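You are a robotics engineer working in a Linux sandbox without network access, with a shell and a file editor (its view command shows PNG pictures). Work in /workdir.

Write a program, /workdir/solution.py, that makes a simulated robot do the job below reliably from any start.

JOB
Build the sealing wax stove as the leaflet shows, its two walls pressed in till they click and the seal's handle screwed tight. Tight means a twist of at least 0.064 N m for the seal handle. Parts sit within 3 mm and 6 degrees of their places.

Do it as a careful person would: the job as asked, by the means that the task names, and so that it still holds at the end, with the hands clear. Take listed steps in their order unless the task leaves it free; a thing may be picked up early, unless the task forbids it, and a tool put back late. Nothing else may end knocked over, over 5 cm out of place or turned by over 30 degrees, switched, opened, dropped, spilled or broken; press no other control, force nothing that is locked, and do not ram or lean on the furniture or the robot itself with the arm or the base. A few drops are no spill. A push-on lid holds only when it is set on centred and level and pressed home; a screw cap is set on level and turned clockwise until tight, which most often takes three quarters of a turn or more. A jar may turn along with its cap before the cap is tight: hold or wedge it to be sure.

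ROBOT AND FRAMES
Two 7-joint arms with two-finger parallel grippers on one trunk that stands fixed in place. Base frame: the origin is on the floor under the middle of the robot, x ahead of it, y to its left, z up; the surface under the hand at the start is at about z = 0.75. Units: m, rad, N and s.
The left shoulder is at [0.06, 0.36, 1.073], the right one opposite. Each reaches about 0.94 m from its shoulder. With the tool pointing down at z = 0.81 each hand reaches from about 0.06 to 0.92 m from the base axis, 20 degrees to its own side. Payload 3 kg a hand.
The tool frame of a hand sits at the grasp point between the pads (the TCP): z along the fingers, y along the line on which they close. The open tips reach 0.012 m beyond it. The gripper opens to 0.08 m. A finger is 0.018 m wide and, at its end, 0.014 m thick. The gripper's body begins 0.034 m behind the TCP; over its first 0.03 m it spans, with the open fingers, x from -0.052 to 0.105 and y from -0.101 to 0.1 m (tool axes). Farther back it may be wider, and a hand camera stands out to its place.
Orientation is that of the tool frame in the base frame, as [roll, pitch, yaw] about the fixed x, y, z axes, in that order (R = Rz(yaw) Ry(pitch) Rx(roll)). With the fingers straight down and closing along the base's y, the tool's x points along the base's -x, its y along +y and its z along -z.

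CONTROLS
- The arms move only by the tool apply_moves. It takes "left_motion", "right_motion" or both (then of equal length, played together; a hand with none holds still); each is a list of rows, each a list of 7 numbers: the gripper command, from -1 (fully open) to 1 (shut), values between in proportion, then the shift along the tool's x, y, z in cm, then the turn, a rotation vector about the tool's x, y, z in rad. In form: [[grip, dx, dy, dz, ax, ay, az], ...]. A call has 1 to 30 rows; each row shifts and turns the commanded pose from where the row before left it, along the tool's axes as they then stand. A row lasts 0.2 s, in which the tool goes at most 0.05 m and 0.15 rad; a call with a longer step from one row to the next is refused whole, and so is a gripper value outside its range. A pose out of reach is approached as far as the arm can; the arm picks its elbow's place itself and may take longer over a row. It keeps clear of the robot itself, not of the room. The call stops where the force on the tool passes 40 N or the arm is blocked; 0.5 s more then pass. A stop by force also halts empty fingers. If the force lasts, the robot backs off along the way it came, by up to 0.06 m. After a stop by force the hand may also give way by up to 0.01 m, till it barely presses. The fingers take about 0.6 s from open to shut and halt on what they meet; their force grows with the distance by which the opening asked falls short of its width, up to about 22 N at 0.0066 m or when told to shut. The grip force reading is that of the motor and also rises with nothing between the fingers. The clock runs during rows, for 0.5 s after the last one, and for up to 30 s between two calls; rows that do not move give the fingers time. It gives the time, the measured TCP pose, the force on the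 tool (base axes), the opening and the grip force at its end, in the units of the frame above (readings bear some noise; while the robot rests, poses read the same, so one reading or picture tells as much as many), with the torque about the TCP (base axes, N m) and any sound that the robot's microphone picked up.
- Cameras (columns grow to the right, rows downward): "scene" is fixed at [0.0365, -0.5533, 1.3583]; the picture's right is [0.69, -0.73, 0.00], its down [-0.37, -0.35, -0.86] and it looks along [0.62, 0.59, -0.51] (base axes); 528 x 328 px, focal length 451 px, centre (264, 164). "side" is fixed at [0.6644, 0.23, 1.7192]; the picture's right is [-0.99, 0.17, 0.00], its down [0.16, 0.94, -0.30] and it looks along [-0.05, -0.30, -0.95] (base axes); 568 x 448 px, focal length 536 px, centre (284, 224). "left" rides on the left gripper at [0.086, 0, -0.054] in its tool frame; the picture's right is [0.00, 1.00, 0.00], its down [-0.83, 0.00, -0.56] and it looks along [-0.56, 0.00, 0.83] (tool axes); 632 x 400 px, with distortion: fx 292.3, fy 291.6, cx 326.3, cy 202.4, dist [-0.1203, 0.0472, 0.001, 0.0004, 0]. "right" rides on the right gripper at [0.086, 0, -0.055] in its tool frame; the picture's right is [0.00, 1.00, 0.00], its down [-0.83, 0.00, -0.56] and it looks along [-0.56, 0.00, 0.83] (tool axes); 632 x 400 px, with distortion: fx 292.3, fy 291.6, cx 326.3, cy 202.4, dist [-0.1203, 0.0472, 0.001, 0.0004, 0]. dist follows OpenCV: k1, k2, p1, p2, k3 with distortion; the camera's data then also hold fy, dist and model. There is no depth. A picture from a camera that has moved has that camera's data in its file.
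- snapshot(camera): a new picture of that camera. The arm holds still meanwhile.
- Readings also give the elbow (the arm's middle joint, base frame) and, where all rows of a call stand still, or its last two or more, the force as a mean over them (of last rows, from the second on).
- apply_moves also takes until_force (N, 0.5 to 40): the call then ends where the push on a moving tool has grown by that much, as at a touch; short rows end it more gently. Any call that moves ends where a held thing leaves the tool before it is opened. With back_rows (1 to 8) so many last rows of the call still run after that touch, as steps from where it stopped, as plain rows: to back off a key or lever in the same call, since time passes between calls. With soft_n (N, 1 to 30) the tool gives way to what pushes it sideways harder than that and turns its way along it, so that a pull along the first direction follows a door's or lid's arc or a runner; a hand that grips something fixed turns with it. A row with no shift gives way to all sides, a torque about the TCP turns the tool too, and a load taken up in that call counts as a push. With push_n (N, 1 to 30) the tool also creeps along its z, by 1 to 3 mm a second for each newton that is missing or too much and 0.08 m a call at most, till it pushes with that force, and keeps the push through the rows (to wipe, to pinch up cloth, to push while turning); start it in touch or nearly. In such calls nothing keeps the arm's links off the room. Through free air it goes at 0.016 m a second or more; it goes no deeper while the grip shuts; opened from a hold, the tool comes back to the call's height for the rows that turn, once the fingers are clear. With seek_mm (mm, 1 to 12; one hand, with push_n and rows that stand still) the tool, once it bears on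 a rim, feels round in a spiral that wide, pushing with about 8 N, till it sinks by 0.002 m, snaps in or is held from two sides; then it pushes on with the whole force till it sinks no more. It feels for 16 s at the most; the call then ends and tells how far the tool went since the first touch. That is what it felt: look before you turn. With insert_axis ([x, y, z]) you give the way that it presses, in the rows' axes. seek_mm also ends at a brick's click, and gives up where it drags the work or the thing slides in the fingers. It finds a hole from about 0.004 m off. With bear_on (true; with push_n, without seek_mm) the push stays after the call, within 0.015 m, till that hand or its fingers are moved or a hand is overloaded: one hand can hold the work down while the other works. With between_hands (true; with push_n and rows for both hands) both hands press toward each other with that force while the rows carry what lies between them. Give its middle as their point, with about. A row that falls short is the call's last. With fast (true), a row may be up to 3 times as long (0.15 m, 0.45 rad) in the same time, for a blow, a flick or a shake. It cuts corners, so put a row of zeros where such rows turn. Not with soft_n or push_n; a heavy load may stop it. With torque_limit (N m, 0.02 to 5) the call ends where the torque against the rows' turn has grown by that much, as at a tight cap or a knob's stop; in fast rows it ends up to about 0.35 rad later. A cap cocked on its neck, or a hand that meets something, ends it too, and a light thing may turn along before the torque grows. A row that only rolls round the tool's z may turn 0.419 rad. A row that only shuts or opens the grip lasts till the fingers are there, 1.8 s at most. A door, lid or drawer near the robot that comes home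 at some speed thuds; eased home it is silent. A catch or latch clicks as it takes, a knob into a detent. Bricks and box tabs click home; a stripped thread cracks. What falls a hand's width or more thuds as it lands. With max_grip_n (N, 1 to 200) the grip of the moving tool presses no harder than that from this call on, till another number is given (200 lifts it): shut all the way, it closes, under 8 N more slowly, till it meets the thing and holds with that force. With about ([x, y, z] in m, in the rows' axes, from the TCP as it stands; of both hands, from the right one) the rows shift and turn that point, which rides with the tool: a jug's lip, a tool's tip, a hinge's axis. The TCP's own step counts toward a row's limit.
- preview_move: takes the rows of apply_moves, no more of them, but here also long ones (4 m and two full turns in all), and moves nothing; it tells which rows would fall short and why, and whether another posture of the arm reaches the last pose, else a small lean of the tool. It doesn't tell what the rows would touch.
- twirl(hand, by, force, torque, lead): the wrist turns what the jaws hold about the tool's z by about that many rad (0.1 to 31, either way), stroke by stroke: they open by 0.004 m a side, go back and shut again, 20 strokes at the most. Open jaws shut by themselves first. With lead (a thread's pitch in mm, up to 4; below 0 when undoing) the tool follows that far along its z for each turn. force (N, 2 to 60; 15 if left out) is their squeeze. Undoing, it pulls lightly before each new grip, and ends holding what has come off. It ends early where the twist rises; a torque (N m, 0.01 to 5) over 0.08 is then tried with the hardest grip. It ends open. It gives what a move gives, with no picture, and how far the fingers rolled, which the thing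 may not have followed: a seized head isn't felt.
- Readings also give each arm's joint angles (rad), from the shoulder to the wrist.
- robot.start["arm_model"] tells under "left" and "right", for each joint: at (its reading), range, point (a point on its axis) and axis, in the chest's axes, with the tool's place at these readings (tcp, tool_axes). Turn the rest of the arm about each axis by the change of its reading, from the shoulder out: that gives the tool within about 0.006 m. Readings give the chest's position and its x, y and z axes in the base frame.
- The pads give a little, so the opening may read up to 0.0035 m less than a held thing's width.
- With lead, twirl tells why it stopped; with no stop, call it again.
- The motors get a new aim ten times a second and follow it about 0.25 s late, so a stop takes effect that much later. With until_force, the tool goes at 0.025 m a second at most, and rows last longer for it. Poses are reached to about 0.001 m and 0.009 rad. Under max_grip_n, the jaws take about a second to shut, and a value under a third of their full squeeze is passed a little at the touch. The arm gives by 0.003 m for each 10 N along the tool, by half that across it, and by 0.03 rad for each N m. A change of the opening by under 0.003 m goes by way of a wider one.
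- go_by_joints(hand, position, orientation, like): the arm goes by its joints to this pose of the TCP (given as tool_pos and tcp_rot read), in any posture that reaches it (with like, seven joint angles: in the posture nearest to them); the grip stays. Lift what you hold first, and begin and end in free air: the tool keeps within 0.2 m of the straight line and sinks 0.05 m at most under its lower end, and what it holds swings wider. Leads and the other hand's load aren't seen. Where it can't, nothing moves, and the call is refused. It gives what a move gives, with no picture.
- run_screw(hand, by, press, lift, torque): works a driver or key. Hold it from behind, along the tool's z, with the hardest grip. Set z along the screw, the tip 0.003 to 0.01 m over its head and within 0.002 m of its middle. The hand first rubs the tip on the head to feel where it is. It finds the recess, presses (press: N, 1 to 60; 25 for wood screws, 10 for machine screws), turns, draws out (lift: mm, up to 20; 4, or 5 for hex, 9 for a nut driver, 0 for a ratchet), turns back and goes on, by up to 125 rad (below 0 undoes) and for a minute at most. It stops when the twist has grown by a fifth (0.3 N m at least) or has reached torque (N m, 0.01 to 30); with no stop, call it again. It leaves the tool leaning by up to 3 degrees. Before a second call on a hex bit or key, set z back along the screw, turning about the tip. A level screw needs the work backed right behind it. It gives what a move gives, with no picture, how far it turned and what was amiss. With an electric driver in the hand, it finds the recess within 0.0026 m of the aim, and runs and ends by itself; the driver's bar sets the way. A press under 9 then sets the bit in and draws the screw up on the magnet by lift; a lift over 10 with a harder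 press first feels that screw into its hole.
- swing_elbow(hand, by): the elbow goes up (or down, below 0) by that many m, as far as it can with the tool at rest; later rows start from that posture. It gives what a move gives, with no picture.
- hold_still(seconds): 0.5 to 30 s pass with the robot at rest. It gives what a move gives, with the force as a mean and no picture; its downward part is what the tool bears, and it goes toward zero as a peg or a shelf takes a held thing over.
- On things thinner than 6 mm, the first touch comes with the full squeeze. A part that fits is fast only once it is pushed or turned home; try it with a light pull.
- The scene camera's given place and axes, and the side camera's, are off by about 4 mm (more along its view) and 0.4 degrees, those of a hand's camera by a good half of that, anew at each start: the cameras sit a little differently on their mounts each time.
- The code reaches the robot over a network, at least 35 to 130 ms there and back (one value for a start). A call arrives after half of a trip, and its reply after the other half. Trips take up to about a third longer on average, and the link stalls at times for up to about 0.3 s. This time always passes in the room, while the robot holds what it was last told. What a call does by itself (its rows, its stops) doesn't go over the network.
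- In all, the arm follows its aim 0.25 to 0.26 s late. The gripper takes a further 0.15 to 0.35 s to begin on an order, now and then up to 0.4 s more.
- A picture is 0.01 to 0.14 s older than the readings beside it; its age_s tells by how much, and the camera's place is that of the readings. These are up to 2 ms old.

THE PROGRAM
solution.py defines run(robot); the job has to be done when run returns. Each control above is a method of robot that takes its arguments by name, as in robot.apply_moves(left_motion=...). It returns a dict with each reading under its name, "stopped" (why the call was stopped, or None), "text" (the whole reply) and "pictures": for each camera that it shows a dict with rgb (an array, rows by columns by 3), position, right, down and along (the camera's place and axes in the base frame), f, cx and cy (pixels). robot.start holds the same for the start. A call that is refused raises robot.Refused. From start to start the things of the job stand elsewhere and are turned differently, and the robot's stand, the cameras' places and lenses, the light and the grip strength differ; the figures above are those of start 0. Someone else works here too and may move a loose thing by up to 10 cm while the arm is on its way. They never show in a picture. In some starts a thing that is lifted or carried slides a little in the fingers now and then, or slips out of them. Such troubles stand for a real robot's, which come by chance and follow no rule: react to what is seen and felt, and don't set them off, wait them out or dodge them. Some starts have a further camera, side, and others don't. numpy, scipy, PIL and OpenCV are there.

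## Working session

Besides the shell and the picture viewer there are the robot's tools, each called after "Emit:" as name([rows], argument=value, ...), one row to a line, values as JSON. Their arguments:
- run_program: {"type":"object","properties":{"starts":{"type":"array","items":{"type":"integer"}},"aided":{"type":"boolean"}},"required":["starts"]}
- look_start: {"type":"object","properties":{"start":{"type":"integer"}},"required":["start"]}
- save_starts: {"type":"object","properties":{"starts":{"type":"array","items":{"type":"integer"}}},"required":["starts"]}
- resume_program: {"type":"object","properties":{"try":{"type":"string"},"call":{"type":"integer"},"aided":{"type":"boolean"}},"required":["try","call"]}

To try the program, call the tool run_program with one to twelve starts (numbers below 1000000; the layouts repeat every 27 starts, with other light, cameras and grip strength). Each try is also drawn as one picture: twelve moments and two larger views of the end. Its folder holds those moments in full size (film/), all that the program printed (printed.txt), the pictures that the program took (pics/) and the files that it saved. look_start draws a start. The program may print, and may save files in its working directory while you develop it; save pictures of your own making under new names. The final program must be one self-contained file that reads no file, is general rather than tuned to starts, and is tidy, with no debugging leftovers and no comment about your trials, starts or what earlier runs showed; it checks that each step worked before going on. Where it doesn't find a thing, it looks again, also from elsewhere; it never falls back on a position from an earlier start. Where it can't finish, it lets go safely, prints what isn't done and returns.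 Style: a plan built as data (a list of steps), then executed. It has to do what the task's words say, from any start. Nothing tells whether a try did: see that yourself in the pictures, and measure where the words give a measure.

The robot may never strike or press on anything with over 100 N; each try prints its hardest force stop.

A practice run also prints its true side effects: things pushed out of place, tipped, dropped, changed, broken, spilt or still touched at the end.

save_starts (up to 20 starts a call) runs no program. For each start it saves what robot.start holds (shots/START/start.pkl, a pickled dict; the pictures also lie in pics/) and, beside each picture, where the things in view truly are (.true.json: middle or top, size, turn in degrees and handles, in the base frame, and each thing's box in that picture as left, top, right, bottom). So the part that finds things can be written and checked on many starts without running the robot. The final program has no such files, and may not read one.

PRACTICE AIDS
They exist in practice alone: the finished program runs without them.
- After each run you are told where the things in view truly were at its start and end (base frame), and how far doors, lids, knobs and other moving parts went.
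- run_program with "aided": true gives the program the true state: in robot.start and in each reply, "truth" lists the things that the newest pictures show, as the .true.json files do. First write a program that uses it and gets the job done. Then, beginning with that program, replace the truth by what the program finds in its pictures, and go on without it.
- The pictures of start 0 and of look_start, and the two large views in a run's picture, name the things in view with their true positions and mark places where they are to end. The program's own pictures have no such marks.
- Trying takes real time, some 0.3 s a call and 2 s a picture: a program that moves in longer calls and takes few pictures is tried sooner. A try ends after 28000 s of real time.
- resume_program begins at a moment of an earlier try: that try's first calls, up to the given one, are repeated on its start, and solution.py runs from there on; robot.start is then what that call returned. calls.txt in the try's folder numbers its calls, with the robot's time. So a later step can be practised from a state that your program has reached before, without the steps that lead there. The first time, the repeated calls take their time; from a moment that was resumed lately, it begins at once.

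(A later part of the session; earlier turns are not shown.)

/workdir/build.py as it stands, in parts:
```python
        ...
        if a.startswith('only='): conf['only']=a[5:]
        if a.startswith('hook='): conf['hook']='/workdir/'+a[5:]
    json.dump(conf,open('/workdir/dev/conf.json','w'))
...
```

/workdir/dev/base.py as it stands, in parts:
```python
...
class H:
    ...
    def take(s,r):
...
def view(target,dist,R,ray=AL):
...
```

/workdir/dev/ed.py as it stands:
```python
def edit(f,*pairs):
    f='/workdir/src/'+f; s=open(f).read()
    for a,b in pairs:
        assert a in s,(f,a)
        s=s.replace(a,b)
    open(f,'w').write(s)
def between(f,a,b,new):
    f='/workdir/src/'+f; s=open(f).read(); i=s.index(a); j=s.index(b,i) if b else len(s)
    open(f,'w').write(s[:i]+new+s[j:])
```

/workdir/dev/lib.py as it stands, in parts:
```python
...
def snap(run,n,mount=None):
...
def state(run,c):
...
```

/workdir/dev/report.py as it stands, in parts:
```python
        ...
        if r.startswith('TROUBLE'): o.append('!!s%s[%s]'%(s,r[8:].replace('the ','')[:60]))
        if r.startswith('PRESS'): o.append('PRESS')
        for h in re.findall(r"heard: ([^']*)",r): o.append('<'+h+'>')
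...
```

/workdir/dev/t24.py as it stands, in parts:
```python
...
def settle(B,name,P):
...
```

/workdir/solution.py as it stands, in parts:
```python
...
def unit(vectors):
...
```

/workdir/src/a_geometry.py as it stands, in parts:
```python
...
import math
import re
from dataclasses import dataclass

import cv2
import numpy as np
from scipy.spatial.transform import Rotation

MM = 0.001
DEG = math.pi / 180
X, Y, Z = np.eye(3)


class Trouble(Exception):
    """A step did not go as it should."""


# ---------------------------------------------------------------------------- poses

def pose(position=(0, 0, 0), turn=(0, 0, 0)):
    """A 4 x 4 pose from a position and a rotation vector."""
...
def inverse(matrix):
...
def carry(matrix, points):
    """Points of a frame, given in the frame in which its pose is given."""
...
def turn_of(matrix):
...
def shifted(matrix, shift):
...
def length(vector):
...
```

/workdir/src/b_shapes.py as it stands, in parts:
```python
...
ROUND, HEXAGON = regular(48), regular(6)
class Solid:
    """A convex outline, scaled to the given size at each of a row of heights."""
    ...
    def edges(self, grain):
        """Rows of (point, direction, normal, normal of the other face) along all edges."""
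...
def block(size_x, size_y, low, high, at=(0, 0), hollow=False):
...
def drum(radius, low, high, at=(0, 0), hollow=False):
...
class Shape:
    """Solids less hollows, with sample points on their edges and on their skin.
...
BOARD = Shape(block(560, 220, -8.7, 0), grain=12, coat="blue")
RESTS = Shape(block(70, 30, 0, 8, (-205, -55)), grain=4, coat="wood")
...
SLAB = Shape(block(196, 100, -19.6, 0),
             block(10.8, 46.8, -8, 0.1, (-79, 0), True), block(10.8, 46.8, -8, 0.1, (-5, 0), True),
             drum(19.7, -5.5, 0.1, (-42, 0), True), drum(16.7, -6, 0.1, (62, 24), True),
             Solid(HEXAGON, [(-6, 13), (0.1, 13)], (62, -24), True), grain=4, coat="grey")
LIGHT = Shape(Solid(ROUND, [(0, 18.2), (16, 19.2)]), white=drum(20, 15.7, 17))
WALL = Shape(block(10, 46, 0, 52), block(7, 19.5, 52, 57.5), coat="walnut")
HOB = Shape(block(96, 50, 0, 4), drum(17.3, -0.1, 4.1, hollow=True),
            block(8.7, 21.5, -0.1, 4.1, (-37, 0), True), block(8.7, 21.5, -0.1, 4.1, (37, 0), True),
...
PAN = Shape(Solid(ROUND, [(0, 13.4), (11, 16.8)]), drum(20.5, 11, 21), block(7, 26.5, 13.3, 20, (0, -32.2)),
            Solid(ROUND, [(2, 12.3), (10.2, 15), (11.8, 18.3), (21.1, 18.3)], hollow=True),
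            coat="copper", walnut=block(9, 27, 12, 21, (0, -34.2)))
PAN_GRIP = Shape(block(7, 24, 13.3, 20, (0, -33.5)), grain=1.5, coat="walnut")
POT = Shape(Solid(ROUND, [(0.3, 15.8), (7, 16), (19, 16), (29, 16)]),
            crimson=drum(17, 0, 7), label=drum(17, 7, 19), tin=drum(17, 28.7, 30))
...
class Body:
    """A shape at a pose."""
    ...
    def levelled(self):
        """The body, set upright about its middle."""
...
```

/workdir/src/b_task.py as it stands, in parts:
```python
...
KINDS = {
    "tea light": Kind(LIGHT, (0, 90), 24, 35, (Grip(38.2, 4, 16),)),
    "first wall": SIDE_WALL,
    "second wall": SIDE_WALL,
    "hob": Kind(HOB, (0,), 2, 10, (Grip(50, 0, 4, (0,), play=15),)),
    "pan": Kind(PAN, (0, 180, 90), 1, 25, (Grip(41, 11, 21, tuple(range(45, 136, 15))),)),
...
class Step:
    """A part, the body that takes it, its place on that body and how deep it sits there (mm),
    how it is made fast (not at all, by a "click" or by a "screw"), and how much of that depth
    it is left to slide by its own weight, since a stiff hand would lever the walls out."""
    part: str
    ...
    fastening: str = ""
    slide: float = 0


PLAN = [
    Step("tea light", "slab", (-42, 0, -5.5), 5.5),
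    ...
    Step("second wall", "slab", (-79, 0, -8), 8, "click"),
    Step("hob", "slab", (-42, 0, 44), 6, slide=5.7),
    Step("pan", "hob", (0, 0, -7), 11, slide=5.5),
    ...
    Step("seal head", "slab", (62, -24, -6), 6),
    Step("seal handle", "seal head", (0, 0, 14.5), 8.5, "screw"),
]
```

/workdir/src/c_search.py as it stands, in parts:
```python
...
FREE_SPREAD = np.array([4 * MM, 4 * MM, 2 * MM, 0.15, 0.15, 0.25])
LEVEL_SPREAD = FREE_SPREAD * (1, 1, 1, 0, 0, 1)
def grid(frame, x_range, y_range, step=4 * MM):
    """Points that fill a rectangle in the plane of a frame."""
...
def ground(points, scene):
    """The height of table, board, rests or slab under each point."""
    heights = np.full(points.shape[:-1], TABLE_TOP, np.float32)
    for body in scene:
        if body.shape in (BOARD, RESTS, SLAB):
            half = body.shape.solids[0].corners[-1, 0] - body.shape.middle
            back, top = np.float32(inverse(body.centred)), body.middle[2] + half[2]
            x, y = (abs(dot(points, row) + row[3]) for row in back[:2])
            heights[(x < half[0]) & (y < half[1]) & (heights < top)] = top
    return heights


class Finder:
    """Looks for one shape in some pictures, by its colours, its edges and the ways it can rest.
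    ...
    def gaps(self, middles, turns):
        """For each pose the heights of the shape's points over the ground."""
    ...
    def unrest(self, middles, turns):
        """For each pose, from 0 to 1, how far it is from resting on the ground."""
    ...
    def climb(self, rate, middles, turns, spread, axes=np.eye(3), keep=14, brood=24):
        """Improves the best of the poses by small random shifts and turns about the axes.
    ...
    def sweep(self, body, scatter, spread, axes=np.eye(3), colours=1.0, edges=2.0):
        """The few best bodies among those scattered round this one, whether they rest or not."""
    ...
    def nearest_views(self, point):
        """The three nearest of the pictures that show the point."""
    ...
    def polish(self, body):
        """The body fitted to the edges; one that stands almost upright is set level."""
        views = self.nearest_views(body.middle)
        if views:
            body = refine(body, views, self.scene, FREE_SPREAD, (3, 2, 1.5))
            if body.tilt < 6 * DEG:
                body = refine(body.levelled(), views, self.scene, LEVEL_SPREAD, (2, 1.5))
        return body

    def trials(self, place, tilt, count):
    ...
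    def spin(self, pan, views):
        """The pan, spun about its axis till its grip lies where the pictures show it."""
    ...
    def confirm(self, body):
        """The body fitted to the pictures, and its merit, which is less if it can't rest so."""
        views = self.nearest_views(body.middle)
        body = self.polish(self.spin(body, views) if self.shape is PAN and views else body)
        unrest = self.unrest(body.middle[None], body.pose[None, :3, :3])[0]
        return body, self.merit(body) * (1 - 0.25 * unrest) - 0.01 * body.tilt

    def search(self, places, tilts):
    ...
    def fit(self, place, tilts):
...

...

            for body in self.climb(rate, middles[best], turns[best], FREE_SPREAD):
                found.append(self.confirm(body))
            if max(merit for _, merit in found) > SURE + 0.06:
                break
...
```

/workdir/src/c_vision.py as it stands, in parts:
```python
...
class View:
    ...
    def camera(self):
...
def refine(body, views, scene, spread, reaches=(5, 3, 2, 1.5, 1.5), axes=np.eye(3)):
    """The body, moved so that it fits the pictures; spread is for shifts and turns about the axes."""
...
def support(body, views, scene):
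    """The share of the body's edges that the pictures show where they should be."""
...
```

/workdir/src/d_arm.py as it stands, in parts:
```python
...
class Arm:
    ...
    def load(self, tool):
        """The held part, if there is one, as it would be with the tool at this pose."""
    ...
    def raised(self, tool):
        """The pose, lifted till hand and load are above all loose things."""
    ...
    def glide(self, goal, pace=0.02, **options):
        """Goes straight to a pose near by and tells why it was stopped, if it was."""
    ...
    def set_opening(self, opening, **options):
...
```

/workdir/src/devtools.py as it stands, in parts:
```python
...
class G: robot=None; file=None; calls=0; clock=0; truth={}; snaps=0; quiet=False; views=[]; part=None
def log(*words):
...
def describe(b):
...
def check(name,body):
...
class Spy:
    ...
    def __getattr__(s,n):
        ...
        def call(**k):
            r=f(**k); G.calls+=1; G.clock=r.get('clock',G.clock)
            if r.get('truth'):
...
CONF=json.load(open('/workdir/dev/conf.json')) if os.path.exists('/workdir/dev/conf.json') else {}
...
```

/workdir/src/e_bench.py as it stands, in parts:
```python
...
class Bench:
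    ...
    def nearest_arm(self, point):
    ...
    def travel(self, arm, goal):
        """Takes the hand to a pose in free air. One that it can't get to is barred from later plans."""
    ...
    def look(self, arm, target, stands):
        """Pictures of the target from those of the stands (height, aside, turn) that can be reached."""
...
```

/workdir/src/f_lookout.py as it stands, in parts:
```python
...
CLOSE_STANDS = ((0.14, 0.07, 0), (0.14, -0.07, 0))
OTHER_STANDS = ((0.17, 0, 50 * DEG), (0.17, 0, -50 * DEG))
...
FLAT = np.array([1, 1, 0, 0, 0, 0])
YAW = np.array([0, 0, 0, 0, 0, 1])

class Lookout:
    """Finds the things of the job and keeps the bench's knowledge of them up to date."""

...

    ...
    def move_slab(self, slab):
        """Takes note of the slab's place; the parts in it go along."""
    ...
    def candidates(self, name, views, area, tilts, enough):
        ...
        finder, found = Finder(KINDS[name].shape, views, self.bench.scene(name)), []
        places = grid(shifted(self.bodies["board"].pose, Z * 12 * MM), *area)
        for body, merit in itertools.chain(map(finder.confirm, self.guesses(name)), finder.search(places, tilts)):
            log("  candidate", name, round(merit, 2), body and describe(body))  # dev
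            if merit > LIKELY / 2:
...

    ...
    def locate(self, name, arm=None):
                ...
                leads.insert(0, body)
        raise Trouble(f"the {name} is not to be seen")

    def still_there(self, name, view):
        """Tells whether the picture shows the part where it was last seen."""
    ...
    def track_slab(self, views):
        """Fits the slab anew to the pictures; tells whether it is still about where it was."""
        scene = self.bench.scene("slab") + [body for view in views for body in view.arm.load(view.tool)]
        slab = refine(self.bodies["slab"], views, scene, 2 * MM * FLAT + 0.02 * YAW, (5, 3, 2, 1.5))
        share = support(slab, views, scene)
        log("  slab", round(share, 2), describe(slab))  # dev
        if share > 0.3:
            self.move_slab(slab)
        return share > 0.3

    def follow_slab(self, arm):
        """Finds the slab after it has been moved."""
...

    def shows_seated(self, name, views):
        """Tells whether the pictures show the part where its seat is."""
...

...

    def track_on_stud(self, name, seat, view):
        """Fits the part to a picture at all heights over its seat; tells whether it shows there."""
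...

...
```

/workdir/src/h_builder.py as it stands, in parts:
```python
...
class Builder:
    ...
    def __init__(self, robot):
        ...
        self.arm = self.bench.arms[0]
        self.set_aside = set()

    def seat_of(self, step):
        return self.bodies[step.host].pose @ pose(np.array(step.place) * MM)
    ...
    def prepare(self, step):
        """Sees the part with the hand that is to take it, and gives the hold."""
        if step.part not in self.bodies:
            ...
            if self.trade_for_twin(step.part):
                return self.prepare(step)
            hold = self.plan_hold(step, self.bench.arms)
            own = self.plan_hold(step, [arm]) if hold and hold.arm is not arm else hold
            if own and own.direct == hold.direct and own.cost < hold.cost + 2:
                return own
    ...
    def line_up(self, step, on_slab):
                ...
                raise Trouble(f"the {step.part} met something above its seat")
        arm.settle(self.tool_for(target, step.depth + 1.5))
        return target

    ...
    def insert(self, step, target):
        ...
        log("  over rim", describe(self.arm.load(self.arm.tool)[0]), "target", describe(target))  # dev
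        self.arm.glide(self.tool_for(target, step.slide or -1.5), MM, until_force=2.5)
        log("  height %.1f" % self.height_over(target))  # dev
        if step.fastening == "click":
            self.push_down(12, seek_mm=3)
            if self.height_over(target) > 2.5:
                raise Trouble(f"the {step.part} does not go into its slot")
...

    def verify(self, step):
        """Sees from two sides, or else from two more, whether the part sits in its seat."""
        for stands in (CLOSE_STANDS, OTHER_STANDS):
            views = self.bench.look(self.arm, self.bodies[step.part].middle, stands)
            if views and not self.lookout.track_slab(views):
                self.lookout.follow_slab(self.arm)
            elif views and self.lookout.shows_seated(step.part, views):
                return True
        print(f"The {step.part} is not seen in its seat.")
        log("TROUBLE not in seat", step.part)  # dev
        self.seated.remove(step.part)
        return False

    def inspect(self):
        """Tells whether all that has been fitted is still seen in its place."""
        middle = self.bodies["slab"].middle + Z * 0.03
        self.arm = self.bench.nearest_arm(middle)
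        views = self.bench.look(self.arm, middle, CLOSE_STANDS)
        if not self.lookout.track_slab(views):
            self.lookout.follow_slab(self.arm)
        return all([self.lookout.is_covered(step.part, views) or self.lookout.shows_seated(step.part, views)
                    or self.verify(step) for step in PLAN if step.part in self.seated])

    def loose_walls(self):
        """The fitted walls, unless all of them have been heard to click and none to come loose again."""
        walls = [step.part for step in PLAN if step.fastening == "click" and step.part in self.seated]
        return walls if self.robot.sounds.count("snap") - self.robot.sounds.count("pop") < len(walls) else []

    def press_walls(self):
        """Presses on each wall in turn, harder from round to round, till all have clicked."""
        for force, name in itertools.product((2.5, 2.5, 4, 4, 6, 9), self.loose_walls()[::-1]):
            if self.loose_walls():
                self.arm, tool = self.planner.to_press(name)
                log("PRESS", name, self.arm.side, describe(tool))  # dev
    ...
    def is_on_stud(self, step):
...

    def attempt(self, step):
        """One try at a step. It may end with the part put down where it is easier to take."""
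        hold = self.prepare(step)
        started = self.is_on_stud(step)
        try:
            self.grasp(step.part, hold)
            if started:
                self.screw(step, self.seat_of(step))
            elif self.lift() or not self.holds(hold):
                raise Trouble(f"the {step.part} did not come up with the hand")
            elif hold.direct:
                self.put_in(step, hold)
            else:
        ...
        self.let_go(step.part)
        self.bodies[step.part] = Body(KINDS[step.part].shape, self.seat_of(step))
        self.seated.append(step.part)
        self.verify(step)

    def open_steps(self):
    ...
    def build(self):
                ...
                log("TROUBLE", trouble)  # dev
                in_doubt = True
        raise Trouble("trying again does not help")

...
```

```bash
cd /workdir && cat > /tmp/e4.py <<'EOF'
from ed import *
edit('b_shapes.py',('''HOB = Shape(block(96''','''WALLED_SLAB = Shape(*SLAB.solids, *[block(*size, (x, 0)) for x in (-79, -5)
                                    for size in ((10, 46, -8, 44), (7, 19.5, 44, 49.5))], grain=3)
HOB = Shape(block(96'''))
edit('b_task.py',('''    how it is made fast (not at all, by a "click" or by a "screw"), and how much of that depth
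    it is left to slide by its own weight, since a stiff hand would lever the walls out."""''',
'''    how it is made fast (not at all, by a "click" or by a "screw"), how much of that depth it is
    left to slide by its own weight, since a stiff hand would lever the walls out, and the parts
    that it hides and keeps in their places."""'''),
('''    slide: float = 0

''','''    slide: float = 0
    covers: tuple = ()

'''),
('slide=5.7),','slide=5.3, covers=("tea light", *WALLS)),'),
('8.5, "screw"),','8.5, "screw", covers=("seal head",)),'),
('''PLAN = [''','''WALLS = ("first wall", "second wall")
PLAN = ['''))
edit('c_search.py',('''    """The height of table, board, rests or slab under each point."""''','''    """The height of table, board, rests, slab or hob under each point."""'''),
('''        if body.shape in (BOARD, RESTS, SLAB):
''','''        if body.shape in (BOARD, RESTS, SLAB, HOB) and body.tilt < 3 * DEG:
'''),
('''(y < half[1]) & (heights < top)] = top''','''(y < half[1]) & (heights < top) & (points[..., 2] > top - 2 * half[2] - 0.02)] = top'''),
('''        """The body fitted to the edges; one that stands almost upright is set level."""
        views = self.nearest_views(body.middle)
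        if views:
            body = refine(body, views, self.scene, FREE_SPREAD, (3, 2, 1.5))
            if body.tilt < 6 * DEG:
                body = refine(body.levelled(), views, self.scene, LEVEL_SPREAD, (2, 1.5))
        return body
''','''        """The body fitted to the edges. One that is almost upright is set level, and on the
        ground if the pictures allow that."""
        views = self.nearest_views(body.middle)
        body = refine(body, views, self.scene, FREE_SPREAD, (3, 2, 1.5))
        if not views or body.tilt > 6 * DEG:
            return body
        body = refine(body.levelled(), views, self.scene, LEVEL_SPREAD, (2, 1.5))
        gap, sight = self.gaps(body.middle[None], body.pose[None, :3, :3]).min(), views[0].camera[:3, 3] - body.middle
        resting = refine(Body(self.shape, shifted(body.pose, -gap * sight / sight[2])), views, self.scene,
                         LEVEL_SPREAD * (1, 1, 0.05, 1, 1, 1), (4, 3, 2, 1.5))
        loss = support(body, views, self.scene) - support(resting, views, self.scene)
        return resting if MM < abs(gap) < 8 * MM and loss < 0.03 else body
'''),
('''        """The body fitted to the pictures, and its merit, which is less if it can't rest so."""''','''        """The body fitted to the pictures, and its merit."""'''),
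('''        unrest = self.unrest(body.middle[None], body.pose[None, :3, :3])[0]
        return body, self.merit(body) * (1 - 0.25 * unrest) - 0.01 * body.tilt
''','''        return body, self.merit(body) - 0.01 * body.tilt
'''),
('''            for body in self.climb(rate, middles[best], turns[best], FREE_SPREAD):
                found.append(self.confirm(body))
''','''            for body, merit in map(self.confirm, self.climb(rate, middles[best], turns[best], FREE_SPREAD)):
                found.append((body, merit * (1 - 0.25 * self.unrest(body.middle[None], body.pose[None, :3, :3])[0])))
'''))
edit('f_lookout.py',('''        places = grid(shifted(self.bodies["board"].pose, Z * 12 * MM), *area)
        for body, merit in itertools.chain(map(finder.confirm, self.guesses(name)), finder.search(places, tilts)):
''','''        grids = [grid(shifted(self.bodies["board"].pose, Z * 12 * MM), *area)]
        if "hob" in self.seated:
            grids.append(grid(shifted(self.bodies["hob"].pose, Z * 14 * MM), (-0.05, 0.05), (-0.03, 0.03)))
        searches = (finder.search(places, tilts) for places in grids)
        for body, merit in itertools.chain(map(finder.confirm, self.guesses(name)), *searches):
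'''),
('''        raise Trouble(f"the {name} is not to be seen")

    def still_there''','''        raise Missing(f"the {name} is not to be seen")

    def still_there'''),
('''        """Fits the slab anew to the pictures; tells whether it is still about where it was."""
        scene = self.bench.scene("slab") + [body for view in views for body in view.arm.load(view.tool)]
        slab = refine(self.bodies["slab"], views, scene, 2 * MM * FLAT + 0.02 * YAW, (5, 3, 2, 1.5))
        share = support(slab, views, scene)
        log("  slab", round(share, 2), describe(slab))  # dev
        if share > 0.3:
            self.move_slab(slab)
''','''        """Fits the slab anew to the pictures, with the walls once these stand in it.
        Tells whether it is still about where it was."""
        shape, walls = (WALLED_SLAB, WALLS) if set(WALLS) <= set(self.seated) else (SLAB, ())
        scene = self.bench.scene("slab", *walls) + [body for view in views for body in view.arm.load(view.tool)]
        slab = refine(Body(shape, self.bodies["slab"].pose), views, scene, 2 * MM * FLAT + 0.02 * YAW, (6, 4, 3, 2, 1.5))
        share = support(slab, views, scene)
        log("  slab", round(share, 2), describe(slab))  # dev
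        if share > 0.3:
            self.move_slab(Body(SLAB, slab.pose))
'''))
between('f_lookout.py','    def shows_seated(','    def track_on_stud','''    def in_seat(self, step, views):
        """The part as the pictures show it in or on its seat, and whether it sits there as it should."""
        seat, scene = self.bodies[step.part], self.bench.scene(step.part)
        finder, depth = Finder(seat.shape, views, scene), step.depth * MM
        perched = Body(seat.shape, shifted(seat.pose, Z * 0.6 * depth))
        guesses = [seat, *finder.sweep(perched, (2.5 * MM, 2.5 * MM, depth / 2, 0.06, 0.06, 0.03), 0.4 * FREE_SPREAD, colours=0.3)]
        if seat.shape is PAN:
            guesses.append(finder.spin(seat, views))
        seen = max((refine(guess, views, scene, FREE_SPREAD * 0.5, (4, 3, 2, 1.5)) for guess in guesses),
                   key=lambda body: support(body, views, scene))
        log("VERIFY", step.part, "share %.2f" % support(seen, views, scene), ((seen.middle - seat.middle) * 1000).round(1), (turn_of(inverse(seat.pose) @ seen.pose) / DEG).round(1))  # dev
        check(step.part, seat)  # dev
        return seen, support(seen, views, scene) > 0.35 and sits(step.part, seen, seat.pose)

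''')
edit('f_lookout.py',('''class Lookout:''','''def sits(name, body, seat):
    """Tells whether the body is at the seat, in one of the ways round that it fits there."""
    shift, turn = body.middle - carry(seat, body.shape.middle), turn_of(inverse(seat) @ body.pose)[2]
    period = 2 * math.pi / KINDS[name].symmetry
    return length(shift[:2]) < 2.5 * MM and abs(shift[2]) < 2 * MM and body.tilt < 6 * DEG \\
        and (period < 20 * DEG or abs(math.remainder(turn, period)) < 4 * DEG)


class Lookout:'''))
edit('a_geometry.py',('''    """A step did not go as it should."""
''','''    """A step did not go as it should."""


class Missing(Trouble):
    """A thing was not found, though it was looked for from all sides."""
'''))
between('h_builder.py','    def verify(self, step):','    def loose_walls','''    def verify(self, step):
        """Sees from two sides, or else from two more, whether the part sits in its seat."""
        seen = self.bodies[step.part]
        for stands in (CLOSE_STANDS, OTHER_STANDS):
            views = self.bench.look(self.arm, self.bodies[step.part].middle, stands)
            if views and not self.lookout.track_slab(views):
                self.lookout.follow_slab(self.arm)
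            elif views:
                seen, seated = self.lookout.in_seat(step, views)
                if seated:
                    return True
        print(f"The {step.part} is not seen in its seat.")
        log("TROUBLE not in seat", step.part)  # dev
        self.seated.remove(step.part)
        self.bodies[step.part] = seen
        return False

    def inspect(self):
        """Tells whether all that has been fitted is still in its place, from the top down."""
        middle, fitted, covered = self.bodies["slab"].middle + Z * 0.03, len(self.seated), set()
        self.arm = self.bench.nearest_arm(middle)
        views = self.bench.look(self.arm, middle, CLOSE_STANDS)
        if not self.lookout.track_slab(views):
            self.lookout.follow_slab(self.arm)
        for step in reversed(PLAN):
            if step.part in set(self.seated) - covered and (self.lookout.in_seat(step, views)[1] or self.verify(step)):
                covered.update(step.covers)
        return len(self.seated) == fitted

    def clicks(self):
        return self.robot.sounds.count("snap") - self.robot.sounds.count("pop")

''')
edit('h_builder.py',('''        walls = [step.part for step in PLAN if step.fastening == "click" and step.part in self.seated]
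        return walls if self.robot.sounds.count("snap") - self.robot.sounds.count("pop") < len(walls) else []
''','''        walls = [name for name in WALLS if name in self.seated]
        return walls if self.clicks() < len(walls) else []
'''),
('''        self.arm.glide(self.tool_for(target, step.slide or -1.5), MM, until_force=2.5)
''','''        clicks = self.clicks()
        self.arm.glide(self.tool_for(target, step.slide or -1.5), MM, until_force=2.5)
'''),
('''            self.push_down(12, seek_mm=3)
''','''            if self.clicks() <= clicks:
                self.push_down(12, seek_mm=3)
'''),
('''        """Sees the part with the hand that is to take it, and gives the hold."""''','''        """Sees the part with the hand that is to take it, and gives the hold; None if it is in its seat."""'''),
('''                return self.prepare(step)
''','''                return self.prepare(step)
            if step.fastening != "screw" and sits(step.part, self.bodies[step.part], self.seat_of(step)):
                return None
'''),
('''        hold = self.prepare(step)
        started = self.is_on_stud(step)
        try:
''','''        hold = self.prepare(step)
        if not hold:
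            return self.count_seated(step)
        started = self.is_on_stud(step)
        try:
'''),
('''        self.bodies[step.part] = Body(KINDS[step.part].shape, self.seat_of(step))
        self.seated.append(step.part)
        self.verify(step)
''','''        self.count_seated(step)
        self.verify(step)
'''),
('''    def attempt(self, step):''','''    def count_seated(self, step):
        self.bodies[step.part] = Body(KINDS[step.part].shape, self.seat_of(step))
        self.seated.append(step.part)

    def attempt(self, step):'''),
('''                in_doubt = True
''','''                attempts[len(self.seated)] += 5 * isinstance(trouble, Missing)
                in_doubt = True
'''),
('''        arm.settle(self.tool_for(target, step.depth + 1.5))
''','''        target = devtools.fumble(step.part, target)  # dev
        arm.settle(self.tool_for(target, step.depth + 1.5))
'''),
('''            elif hold.direct:
                self.put_in''','''            elif devtools.drop(self, step, globals()):  # dev
                raise Trouble("dropped on purpose")  # dev
            elif hold.direct:
                self.put_in'''))
s=open('/workdir/src/devtools.py').read()
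s+='''
import re
START=int((re.findall(r'start(\\d+)',os.getcwd()) or [0])[-1])
RNG=np.random.default_rng(START)
def planned(kind):
    """conf: fumble / drop = {start number: [parts]} each used once"""
    return CONF.setdefault(kind,{}).setdefault(str(START),[])
def fumble(part,target):
    if part not in planned('fumble'): return target
    planned('fumble').remove(part); a=RNG.uniform(0,6.3); t=target.copy(); t[:2,3]+=np.array([math.cos(a),math.sin(a)])*(0.009 if part=='pan' else 0.004)
    log('FUMBLE',part,round(a/DEG)); return t
def drop(B,step,g):
    if step.part not in planned('drop'): return False
    planned('drop').remove(step.part); arm=B.arm; Z=g['Z']
    goal=arm.raised(arm.tool); slab=B.bodies['slab'].middle; share=RNG.uniform(0,1)
    goal[:2,3]+=share*(slab-goal[:3,3])[:2]; B.bench.travel(arm,goal)
    log('DROP',step.part,'share %.2f'%share); arm.set_opening(0.075); arm.set_opening(0); return True
'''
open('/workdir/src/devtools.py','w').write(s)
EOF
PYTHONPATH=dev python /tmp/e4.py && python - <<'EOF'
import re
s=open('/workdir/build.py').read()
s=s.replace("        if a.startswith('hook='):","        if a.startswith('{'): conf.update(json.loads(a))\n        if a.startswith('hook='):")
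open('/workdir/build.py','w').write(s)
EOF
python build.py final /tmp/final.py && python -c "import ast;ast.parse(open('/tmp/final.py').read())"; grep -n "dropped on purpose\|devtools" /tmp/final.py; grep -n -B3 -A6 "elif hold.direct" /tmp/final.py; grep -n "is_covered\|shows_seated" src/*.py; head -c 300 runs/021_start44/printed.txt; ls runs/021_start44 | grep -v "snap\|state"
```

```text
final 1924 lines
1874-                self.screw(step, self.seat_of(step))
1875-            elif self.lift() or not self.holds(hold):
1876-                raise Trouble(f"the {step.part} did not come up with the hand")
1877:            elif hold.direct:
1878-                self.put_in(step, hold)
1879-            else:
1880-                return self.put_down(step.part, hold.target)
1881-        except Exception:
1882-            self.free_hand(step.part, hold)
1883-            raise
The pan is not seen in its seat.
Trying again, as the pan is not to be seen.
The hob is not seen in its seat.
Trying again, as the hob is not to be seen.
The tea light is not seen in its seat.
Trying again, as the tea light is not to be seen.
Trying again, as the tea light is not to be seen.
Trying calls.txt
film
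film.png
log.txt
pics
printed.txt
solution.py
```

```bash
cd /workdir && python - <<'EOF'
s=open('/workdir/src/devtools.py').read()
i=s.index('\nimport re\nSTART')
s=s[:i]+'''
RNG=np.random.default_rng(); USED=set()
def planned(kind,part):
    """conf: fumble / drop = {part or 'any': probability}; drawn once for each part"""
    if (kind,part) in USED: return False
    USED.add((kind,part)); c=CONF.get(kind,{}); return RNG.uniform()<c.get(part,c.get('any',0))
def fumble(part,target):
    if not planned('fumble',part): return target
    a=RNG.uniform(0,6.3); t=target.copy(); t[:2,3]+=np.array([math.cos(a),math.sin(a)])*(0.008 if part=='pan' else 0.0035)
    log('FUMBLE',part,round(a/DEG)); return t
def drop(B,step,g):
    if not planned('drop',step.part): return False
    arm=B.arm; goal=arm.raised(arm.tool); slab=B.bodies['slab'].middle; share=RNG.uniform(0,1)**2
    goal[:2,3]+=share*(slab-goal[:3,3])[:2]; B.bench.travel(arm,goal)
    log('DROP',step.part,'share %.2f'%share); arm.set_opening(0.075); arm.set_opening(0); return True
'''
open('/workdir/src/devtools.py','w').write(s)
s=open('/workdir/dev/report.py').read()
s=s.replace("        if r.startswith('PRESS'): o.append('PRESS')","        if r.split(' ')[0] in('PRESS','SHOVE','FUMBLE','STOP'): o.append(r.split(' ')[0])\n        if r.startswith('DROP'): o.append('DROP'+r[-4:])")
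open('/workdir/dev/report.py','w').write(s)
EOF
cd dev; cat > t27.py <<'EOF'
"""slab fit with and without walls in the hob's last line-up picture, against the held hob's own error"""
from lib import *
import re
rows=[]
for d in sorted(sum([glob.glob('/workdir/runs/%s*'%r) for r in sys.argv[1:]],[])):
    run=d.split('/')[-1]; T=open(d+'/log.txt').read()
    m=re.search(r'c(\d+) s\d+ STATE hob',T)
    if not m: continue
    B=state(run,int(m.group(1)))['bodies']; rest=T[m.end():]
    k=list(re.finditer(r's(\d+)   load .*\n.*TRUTH hob err \[([^\]]*)\]',rest))[:2]
    if len(k)<2: continue
    out=[]
    for shape,walls in ((SLAB,()),(WALLED_SLAB,WALLS)):
        slab=Body(shape,B['slab'].pose)
        for mm in k:
            v=snap(run,int(mm.group(1))); err=np.array(mm.group(2).split(),float)
            th=[t for t in v.truth if t['name']=='hob plate'][0]; hob=Body(HOB,pose(np.array(th['centre'])+err*MM-Z*2*MM,Z*th['yaw']*DEG))
            scene=[b for n,b in B.items() if n not in('slab','hob',*walls)]+[hob]
            slab=refine(slab,[v],scene,2*MM*FLAT+0.02*YAW,(6,4,3,2,1.5))
        ws=[t for t in v.truth if t['name']=='side wall']; 
        mid=np.mean([t['centre'] for t in ws],0) if len(ws)==2 else carry(pose([t for t in v.truth if t['name']=='stone slab'][0]['centre'])@pose(turn=turn_of(slab.pose)),np.array([-.042,0,0]))
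        rel=slab.pose[:3,:3].T@((carry(slab.pose,np.array([-.042,0,0]))-mid)/MM-err)
        out+=[*rel[:2],support(slab,[v],scene)]
    rows.append(out); print(run,np.array(out))
r=np.array(rows); print('mean',r.mean(0),'rms',np.sqrt((r**2).mean(0)))
EOF
python t27.py 019 020 021
```

```text
019_start1 [-0.48 -0.72  0.51 -0.53 -0.68  0.5 ]
019_start10 [0.72 0.11 0.69 0.7  0.09 0.64]
019_start11 [1.74 0.22 0.84 1.45 0.16 0.57]
019_start14 [ 0.06 -0.54  0.64 -0.02 -0.37  0.59]
019_start25 [ 0.9  -1.79  0.41  0.48 -0.18  0.49]
019_start3 [-0.19  0.16  0.8  -0.21  0.26  0.75]
019_start8 [0.14 0.9  0.59 0.09 0.74 0.58]
020_start13 [ 1.02 -0.1   0.78  0.96 -0.22  0.69]
020_start15 [ 0.83 -0.91  0.5   0.62 -0.67  0.51]
020_start16 [ 0.73 -0.1   0.67  0.67  0.07  0.68]
020_start2 [1.8  0.35 0.75 1.68 0.07 0.56]
020_start4 [ 1.35 -0.13  0.75  1.23 -0.33  0.58]
020_start5 [ 0.51 -0.23  0.84  0.55 -0.27  0.65]
020_start6 [ 1.25 -0.43  0.67  0.93  0.32  0.65]
020_start7 [0.8  0.81 0.78 0.83 0.65 0.6 ]
021_start28 [-0.2   0.05  0.6  -0.21  0.09  0.56]
021_start35 [-0.27  0.12  0.64 -0.31  0.15  0.6 ]
021_start39 [-0.92  0.39  0.76 -0.94  0.38  0.73]
021_start44 [2.29 0.21 0.8  2.16 0.14 0.56]
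021_start46 [-0.26 -0.46  0.54 -0.4  -0.11  0.52]
021_start47 [-0.7  -0.63  0.47 -0.72 -0.51  0.52]
021_start48 [1.79 0.49 0.84 1.5  0.42 0.67]
021_start53 [ 1.09 -0.49  0.77  0.78 -0.41  0.65]
mean [ 0.61 -0.12  0.68  0.49 -0.01  0.6 ] rms [1.05 0.59 0.69 0.94 0.38 0.61]
```

```bash
cd /workdir/dev; cat > t28.py <<'EOF'
"""mean errors, in the tool's axes, of held parts and of the slab in the last line-up picture"""
from lib import *
import re,collections
R=collections.defaultdict(list)
for d in sorted(sum([glob.glob('/workdir/runs/%s*'%r) for r in sys.argv[1:]],[])):
    run=d.split('/')[-1]; T=open(d+'/log.txt').read()
    for m in re.finditer(r's(\d+)   load .*\n.*TRUTH (.*) err \[([^\]]*)\].*\n.*  slab (\S+) \(([^)]*)\).*\n.*\n.*over rim',T):
        r=pickle.load(open(d+'/snap%03d.pkl'%int(m.group(1)),'rb')); A=Rotation.from_euler('xyz',r['last'][r['side']+'_tcp_rot']).as_matrix()
        ts=[t for t in r['truth'] if t['name']=='stone slab']
        if not ts or A[2,2]>-0.97: continue
        e=np.array(m.group(3).split(),float); s=np.array(m.group(5).split(),float)-np.array(ts[0]['centre'])*1000; s[2]=0
        R[m.group(2).split()[-1]].append([*(A.T@e),*(A.T@s)[:2],*(A.T@(e-s))[:2]])
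for k,v in R.items():
    v=np.array(v); print('%-7s'%k,len(v),'part xyz, slab xy, rel xy: mean',v.mean(0),'sd',v.std(0))
v=np.array(R['hob']); print(np.corrcoef(v.T).round(2)[5])
EOF
python t28.py 017 019 020 021
```

```text
light   24 part xyz, slab xy, rel xy: mean [-0.52  0.2  -0.23 -0.48  0.18 -0.04  0.02] sd [0.68 0.67 0.66 0.57 0.62 0.62 0.44]
wall    58 part xyz, slab xy, rel xy: mean [-1.28  0.32  0.15 -0.52  0.2  -0.75  0.12] sd [0.62 0.69 0.48 0.72 0.6  0.59 0.51]
hob     29 part xyz, slab xy, rel xy: mean [-0.98  0.2  -0.07 -0.23  0.24 -0.75 -0.04] sd [0.6  0.7  0.44 0.75 0.77 0.67 0.54]
pan     25 part xyz, slab xy, rel xy: mean [-0.69 -0.04 -0.38 -0.11  0.05 -0.58 -0.1 ] sd [0.72 0.71 0.39 0.49 0.68 0.75 0.43]
pot     21 part xyz, slab xy, rel xy: mean [-1.26  0.12  0.2  -0.22  0.2  -1.04 -0.08] sd [0.86 0.5  0.62 0.63 0.58 0.72 0.46]
head    23 part xyz, slab xy, rel xy: mean [-0.5   0.08 -1.03 -0.42  0.04 -0.07  0.04] sd [0.66 0.64 0.66 0.72 0.59 0.76 0.42]
handle  25 part xyz, slab xy, rel xy: mean [-0.75  0.2  -0.36 -0.48 -0.04 -0.26  0.23] sd [0.57 0.59 0.48 0.63 0.7  0.52 0.46]
[ 0.3  -0.01 -0.22 -0.66  0.06  1.   -0.09]
```

```bash
cd /workdir; for s in left right; do grep -h "mount $s" runs/0{17,19,20,21}_start*/log.txt | python -c "
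import sys,re,numpy as np
v=np.array([re.search(r'\[([^\]]*)\]',l).group(1).split() for l in sys.stdin],float)[:,3:]
print(len(v),v.mean(0).round(2),v.std(0).round(2),(v.std(0)/len(v)**.5).round(2))"; done
```

```text
36 [ 0.64  0.48 -0.39  1.29 -1.6  -0.41] [1.49 1.33 2.57 3.29 2.91 1.71] [0.25 0.22 0.43 0.55 0.49 0.29]
36 [ 0.02  1.21 -0.58  1.09  0.33  0.08] [1.35 1.77 2.64 2.44 2.03 1.62] [0.22 0.29 0.44 0.41 0.34 0.27]
```

```bash
cd /workdir/dev; cat > t29.py <<'EOF'
"""in-hand bias for changed shape sizes"""
from lib import *
import re,collections
def wall(t,w,dz=0): return Shape(block(t,w,dz,52),block(t-3,19.5,52,57.5),coat='walnut')
def hob(l,w,h,s=37,r=17.3): return Shape(block(l,w,0,h),drum(r,-0.1,h+.1,hollow=True),block(8.7,21.5,-0.1,h+.1,(-s,0),True),block(8.7,21.5,-0.1,h+.1,(s,0),True),coat='slate')
def pot(r,h=29): return Shape(Solid(ROUND,[(0.3,r-.2),(7,r),(19,r),(h,r)]),crimson=drum(17,0,7),label=drum(17,7,19),tin=drum(17,h-.3,30))
V={'wall':dict(now=WALL,a=wall(9.8,46),b=wall(9.6,46),c=wall(10,45.5),d=wall(9.7,45.5)),'hob':dict(now=HOB,a=hob(96,49.6,4),b=hob(95.5,49.6,4),c=hob(95.5,49.6,3.6),d=hob(95.5,49.5,4,37,17.5),e=hob(96,50,3.6)),'pot':dict(now=POT,a=pot(15.8),b=pot(15.8,28.6))}
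R=collections.defaultdict(list)
for d in sorted(sum([glob.glob('/workdir/runs/%s*'%r) for r in sys.argv[1:]],[])):
    run=d.split('/')[-1]; T=open(d+'/log.txt').read()
    for m in re.finditer(r's(\d+)   load .*\n.*TRUTH (.*) err \[([^\]]*)\] tilt \S+ yaw (\S+)/.*\n.*  slab (\S+) \(([^)]*)\).*\n.*\n.*over rim',T):
        k=m.group(2).split()[-1]
        if k not in V: continue
        v=snap(run,int(m.group(1))); A=v.tool[:3,:3]; ts=[t for t in v.truth if t['name']=='stone slab']
        if not ts or A[2,2]>-0.97: continue
        t=min([t for t in v.truth if t['name']=={'wall':'side wall','hob':'hob plate','pot':'wax bead pot'}[k]],key=lambda t:length(t['centre']-v.tool[:3,3]))
        e=np.array(m.group(3).split(),float); s=np.array(m.group(6).split(),float)-np.array(ts[0]['centre'])*1000; s[2]=0
        for name,sh in V[k].items():
            b=Body(sh,pose(np.array(t['centre'])+e*MM,Z*float(m.group(4))*DEG)@pose(-V[k]['now'].middle))
            for _ in range(2): b=refine(b,[v],[],np.array([1.5*MM,MM,1.5*MM,0.03,0.06,0.06]),(3,2,1.5),A)
            foot=carry(b.pose,np.zeros(3))+Z*V[k]['now'].middle[2]
            R[k,name].append([*(A.T@((foot-t['centre'])/MM-s)),support(b,[v],[])])
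for k,v in R.items():
    v=np.array(v); print(k,len(v),'mean',v.mean(0),'sd',v.std(0))
EOF
python t29.py 017 019 020 021
```

```text
('wall', 'now') 58 mean [-0.84  0.12  0.18  0.61] sd [0.58 0.51 0.49 0.05]
('wall', 'a') 58 mean [ 0.37  0.11 -0.39  0.58] sd [0.85 0.51 0.52 0.04]
('wall', 'b') 58 mean [ 1.71  0.09 -0.91  0.56] sd [1.02 0.52 0.55 0.04]
('wall', 'c') 58 mean [-0.63  0.12  0.06  0.62] sd [0.54 0.51 0.43 0.05]
('wall', 'd') 58 mean [ 0.96  0.09 -0.71  0.57] sd [0.83 0.52 0.49 0.04]
('hob', 'now') 29 mean [-0.75 -0.05 -0.05  0.53] sd [0.66 0.54 0.43 0.05]
('hob', 'a') 29 mean [-0.4  -0.05 -0.41  0.54] sd [0.68 0.53 0.43 0.05]
('hob', 'b') 29 mean [-0.2  -0.05 -0.46  0.54] sd [0.66 0.53 0.43 0.05]
('hob', 'c') 29 mean [-0.17 -0.05 -0.84  0.58] sd [0.67 0.53 0.42 0.05]
('hob', 'd') 29 mean [-0.12 -0.05 -0.54  0.55] sd [0.66 0.53 0.43 0.05]
('hob', 'e') 29 mean [-0.69 -0.05 -0.43  0.57] sd [0.66 0.54 0.42 0.05]
('pot', 'now') 21 mean [-1.07 -0.1   0.23  0.66] sd [0.81 0.44 0.59 0.04]
('pot', 'a') 21 mean [-0.45 -0.12 -0.23  0.64] sd [0.86 0.45 0.62 0.04]
('pot', 'b') 21 mean [ 0.09 -0.12 -0.83  0.66] sd [0.82 0.44 0.57 0.04]
```

```bash
cd /workdir && cat > /tmp/e5.py <<'EOF'
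from ed import *
edit('b_shapes.py',('WALL = Shape(block(10, 46, 0, 52)','WALL = Shape(block(9.95, 45.5, 0, 52)'),
('((10, 46, -8, 44),','((9.95, 45.5, -8, 44),'),
('HOB = Shape(block(96, 50, 0, 4)','HOB = Shape(block(95.5, 49.6, 0, 4)'),
('[(0.3, 15.8), (7, 16), (19, 16), (29, 16)]','[(0.3, 15.6), (7, 15.8), (19, 15.8), (29, 15.8)]'))
edit('b_task.py',('slide=5.3, covers','slide=5.5, covers'))
edit('h_builder.py',('''        self.set_aside = set()
''','''        self.set_aside = set()
        self.misses = collections.defaultdict(lambda: np.zeros(3))
'''),
('''        target = devtools.fumble''','''        target = shifted(target, -arm.tool[:3, :3] @ self.misses[step, arm])
        target = devtools.fumble'''),
('''        self.count_seated(step)
        self.verify(step)
''','''        self.count_seated(step)
        axes = self.arm.tool[:3, :3]
        if not self.verify(step) and step.slide:
            miss = (self.bodies[step.part].pose - self.seat_of(step))[:3, 3] * (1, 1, 0)
            self.misses[step, hold.arm] += axes.T @ unit(miss) * 0.8 * MM
'''),
('''        """One try at a step. It may end with the part put down where it is easier to take."""''',
'''        """One try at a step. It may end with the part put down where it is easier to take.
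        If a part that should slide home stays beside its seat, the hand allows for that next time."""'''))
EOF
PYTHONPATH=dev python /tmp/e5.py
python build.py dev '{"fumble":{"hob":0.8,"pan":0.6,"any":0.3}}' && python -c "import ast;ast.parse(open('solution.py').read())" && cd dev && timeout 300 python t14.py 0 9
```

```text
dev 1967 lines
 0 |ligh r c0.5 0>0 y5>-4 w38 |wall l c0.4 0>0 y-0>-79 w10 |wall l c2.6 10>10 y-90>11 w46 |hob r c1.4 0>0 y90>11 w50 |pan r c1.0 0>0 y-36>-34 w41 |pot r c0.0 0>0 y2>-4 w32 |head l c4.8 19>10 y4>-19 w7 |hand r c0.0 0>0 y6>-4 w25 18s
 9 |ligh l c0.7 0>0 y2>-5 w38 |wall r c0.1 0>0 y-0>-5 w10 |wall l c0.1 0>0 y-0>-5 w10 |hob r c0.8 0>0 y90>85 w50 |pan r c1.7 0>0 y80>40 w41 |pot r c1.5 4>20 y81>-20 w32 |head r c3.9 10>10 y15>85 w7 |hand r c0.7 0>0 y-3>-5 w25 12s
```

```bash
cd /workdir && python - <<'EOF'
s=open('/workdir/src/devtools.py').read()
s=s.replace("            r=f(**k); G.calls+=1;","            if G.clock>CONF.get('limit',1700): CONF['limit']=1e9; raise RuntimeError('practice time limit')\n            r=f(**k); G.calls+=1;")
open('/workdir/src/devtools.py','w').write(s)
EOF
cat dev/conf.json
```

```text
{"stop": false, "fumble": {"hob": 0.8, "pan": 0.6, "any": 0.3}}
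```

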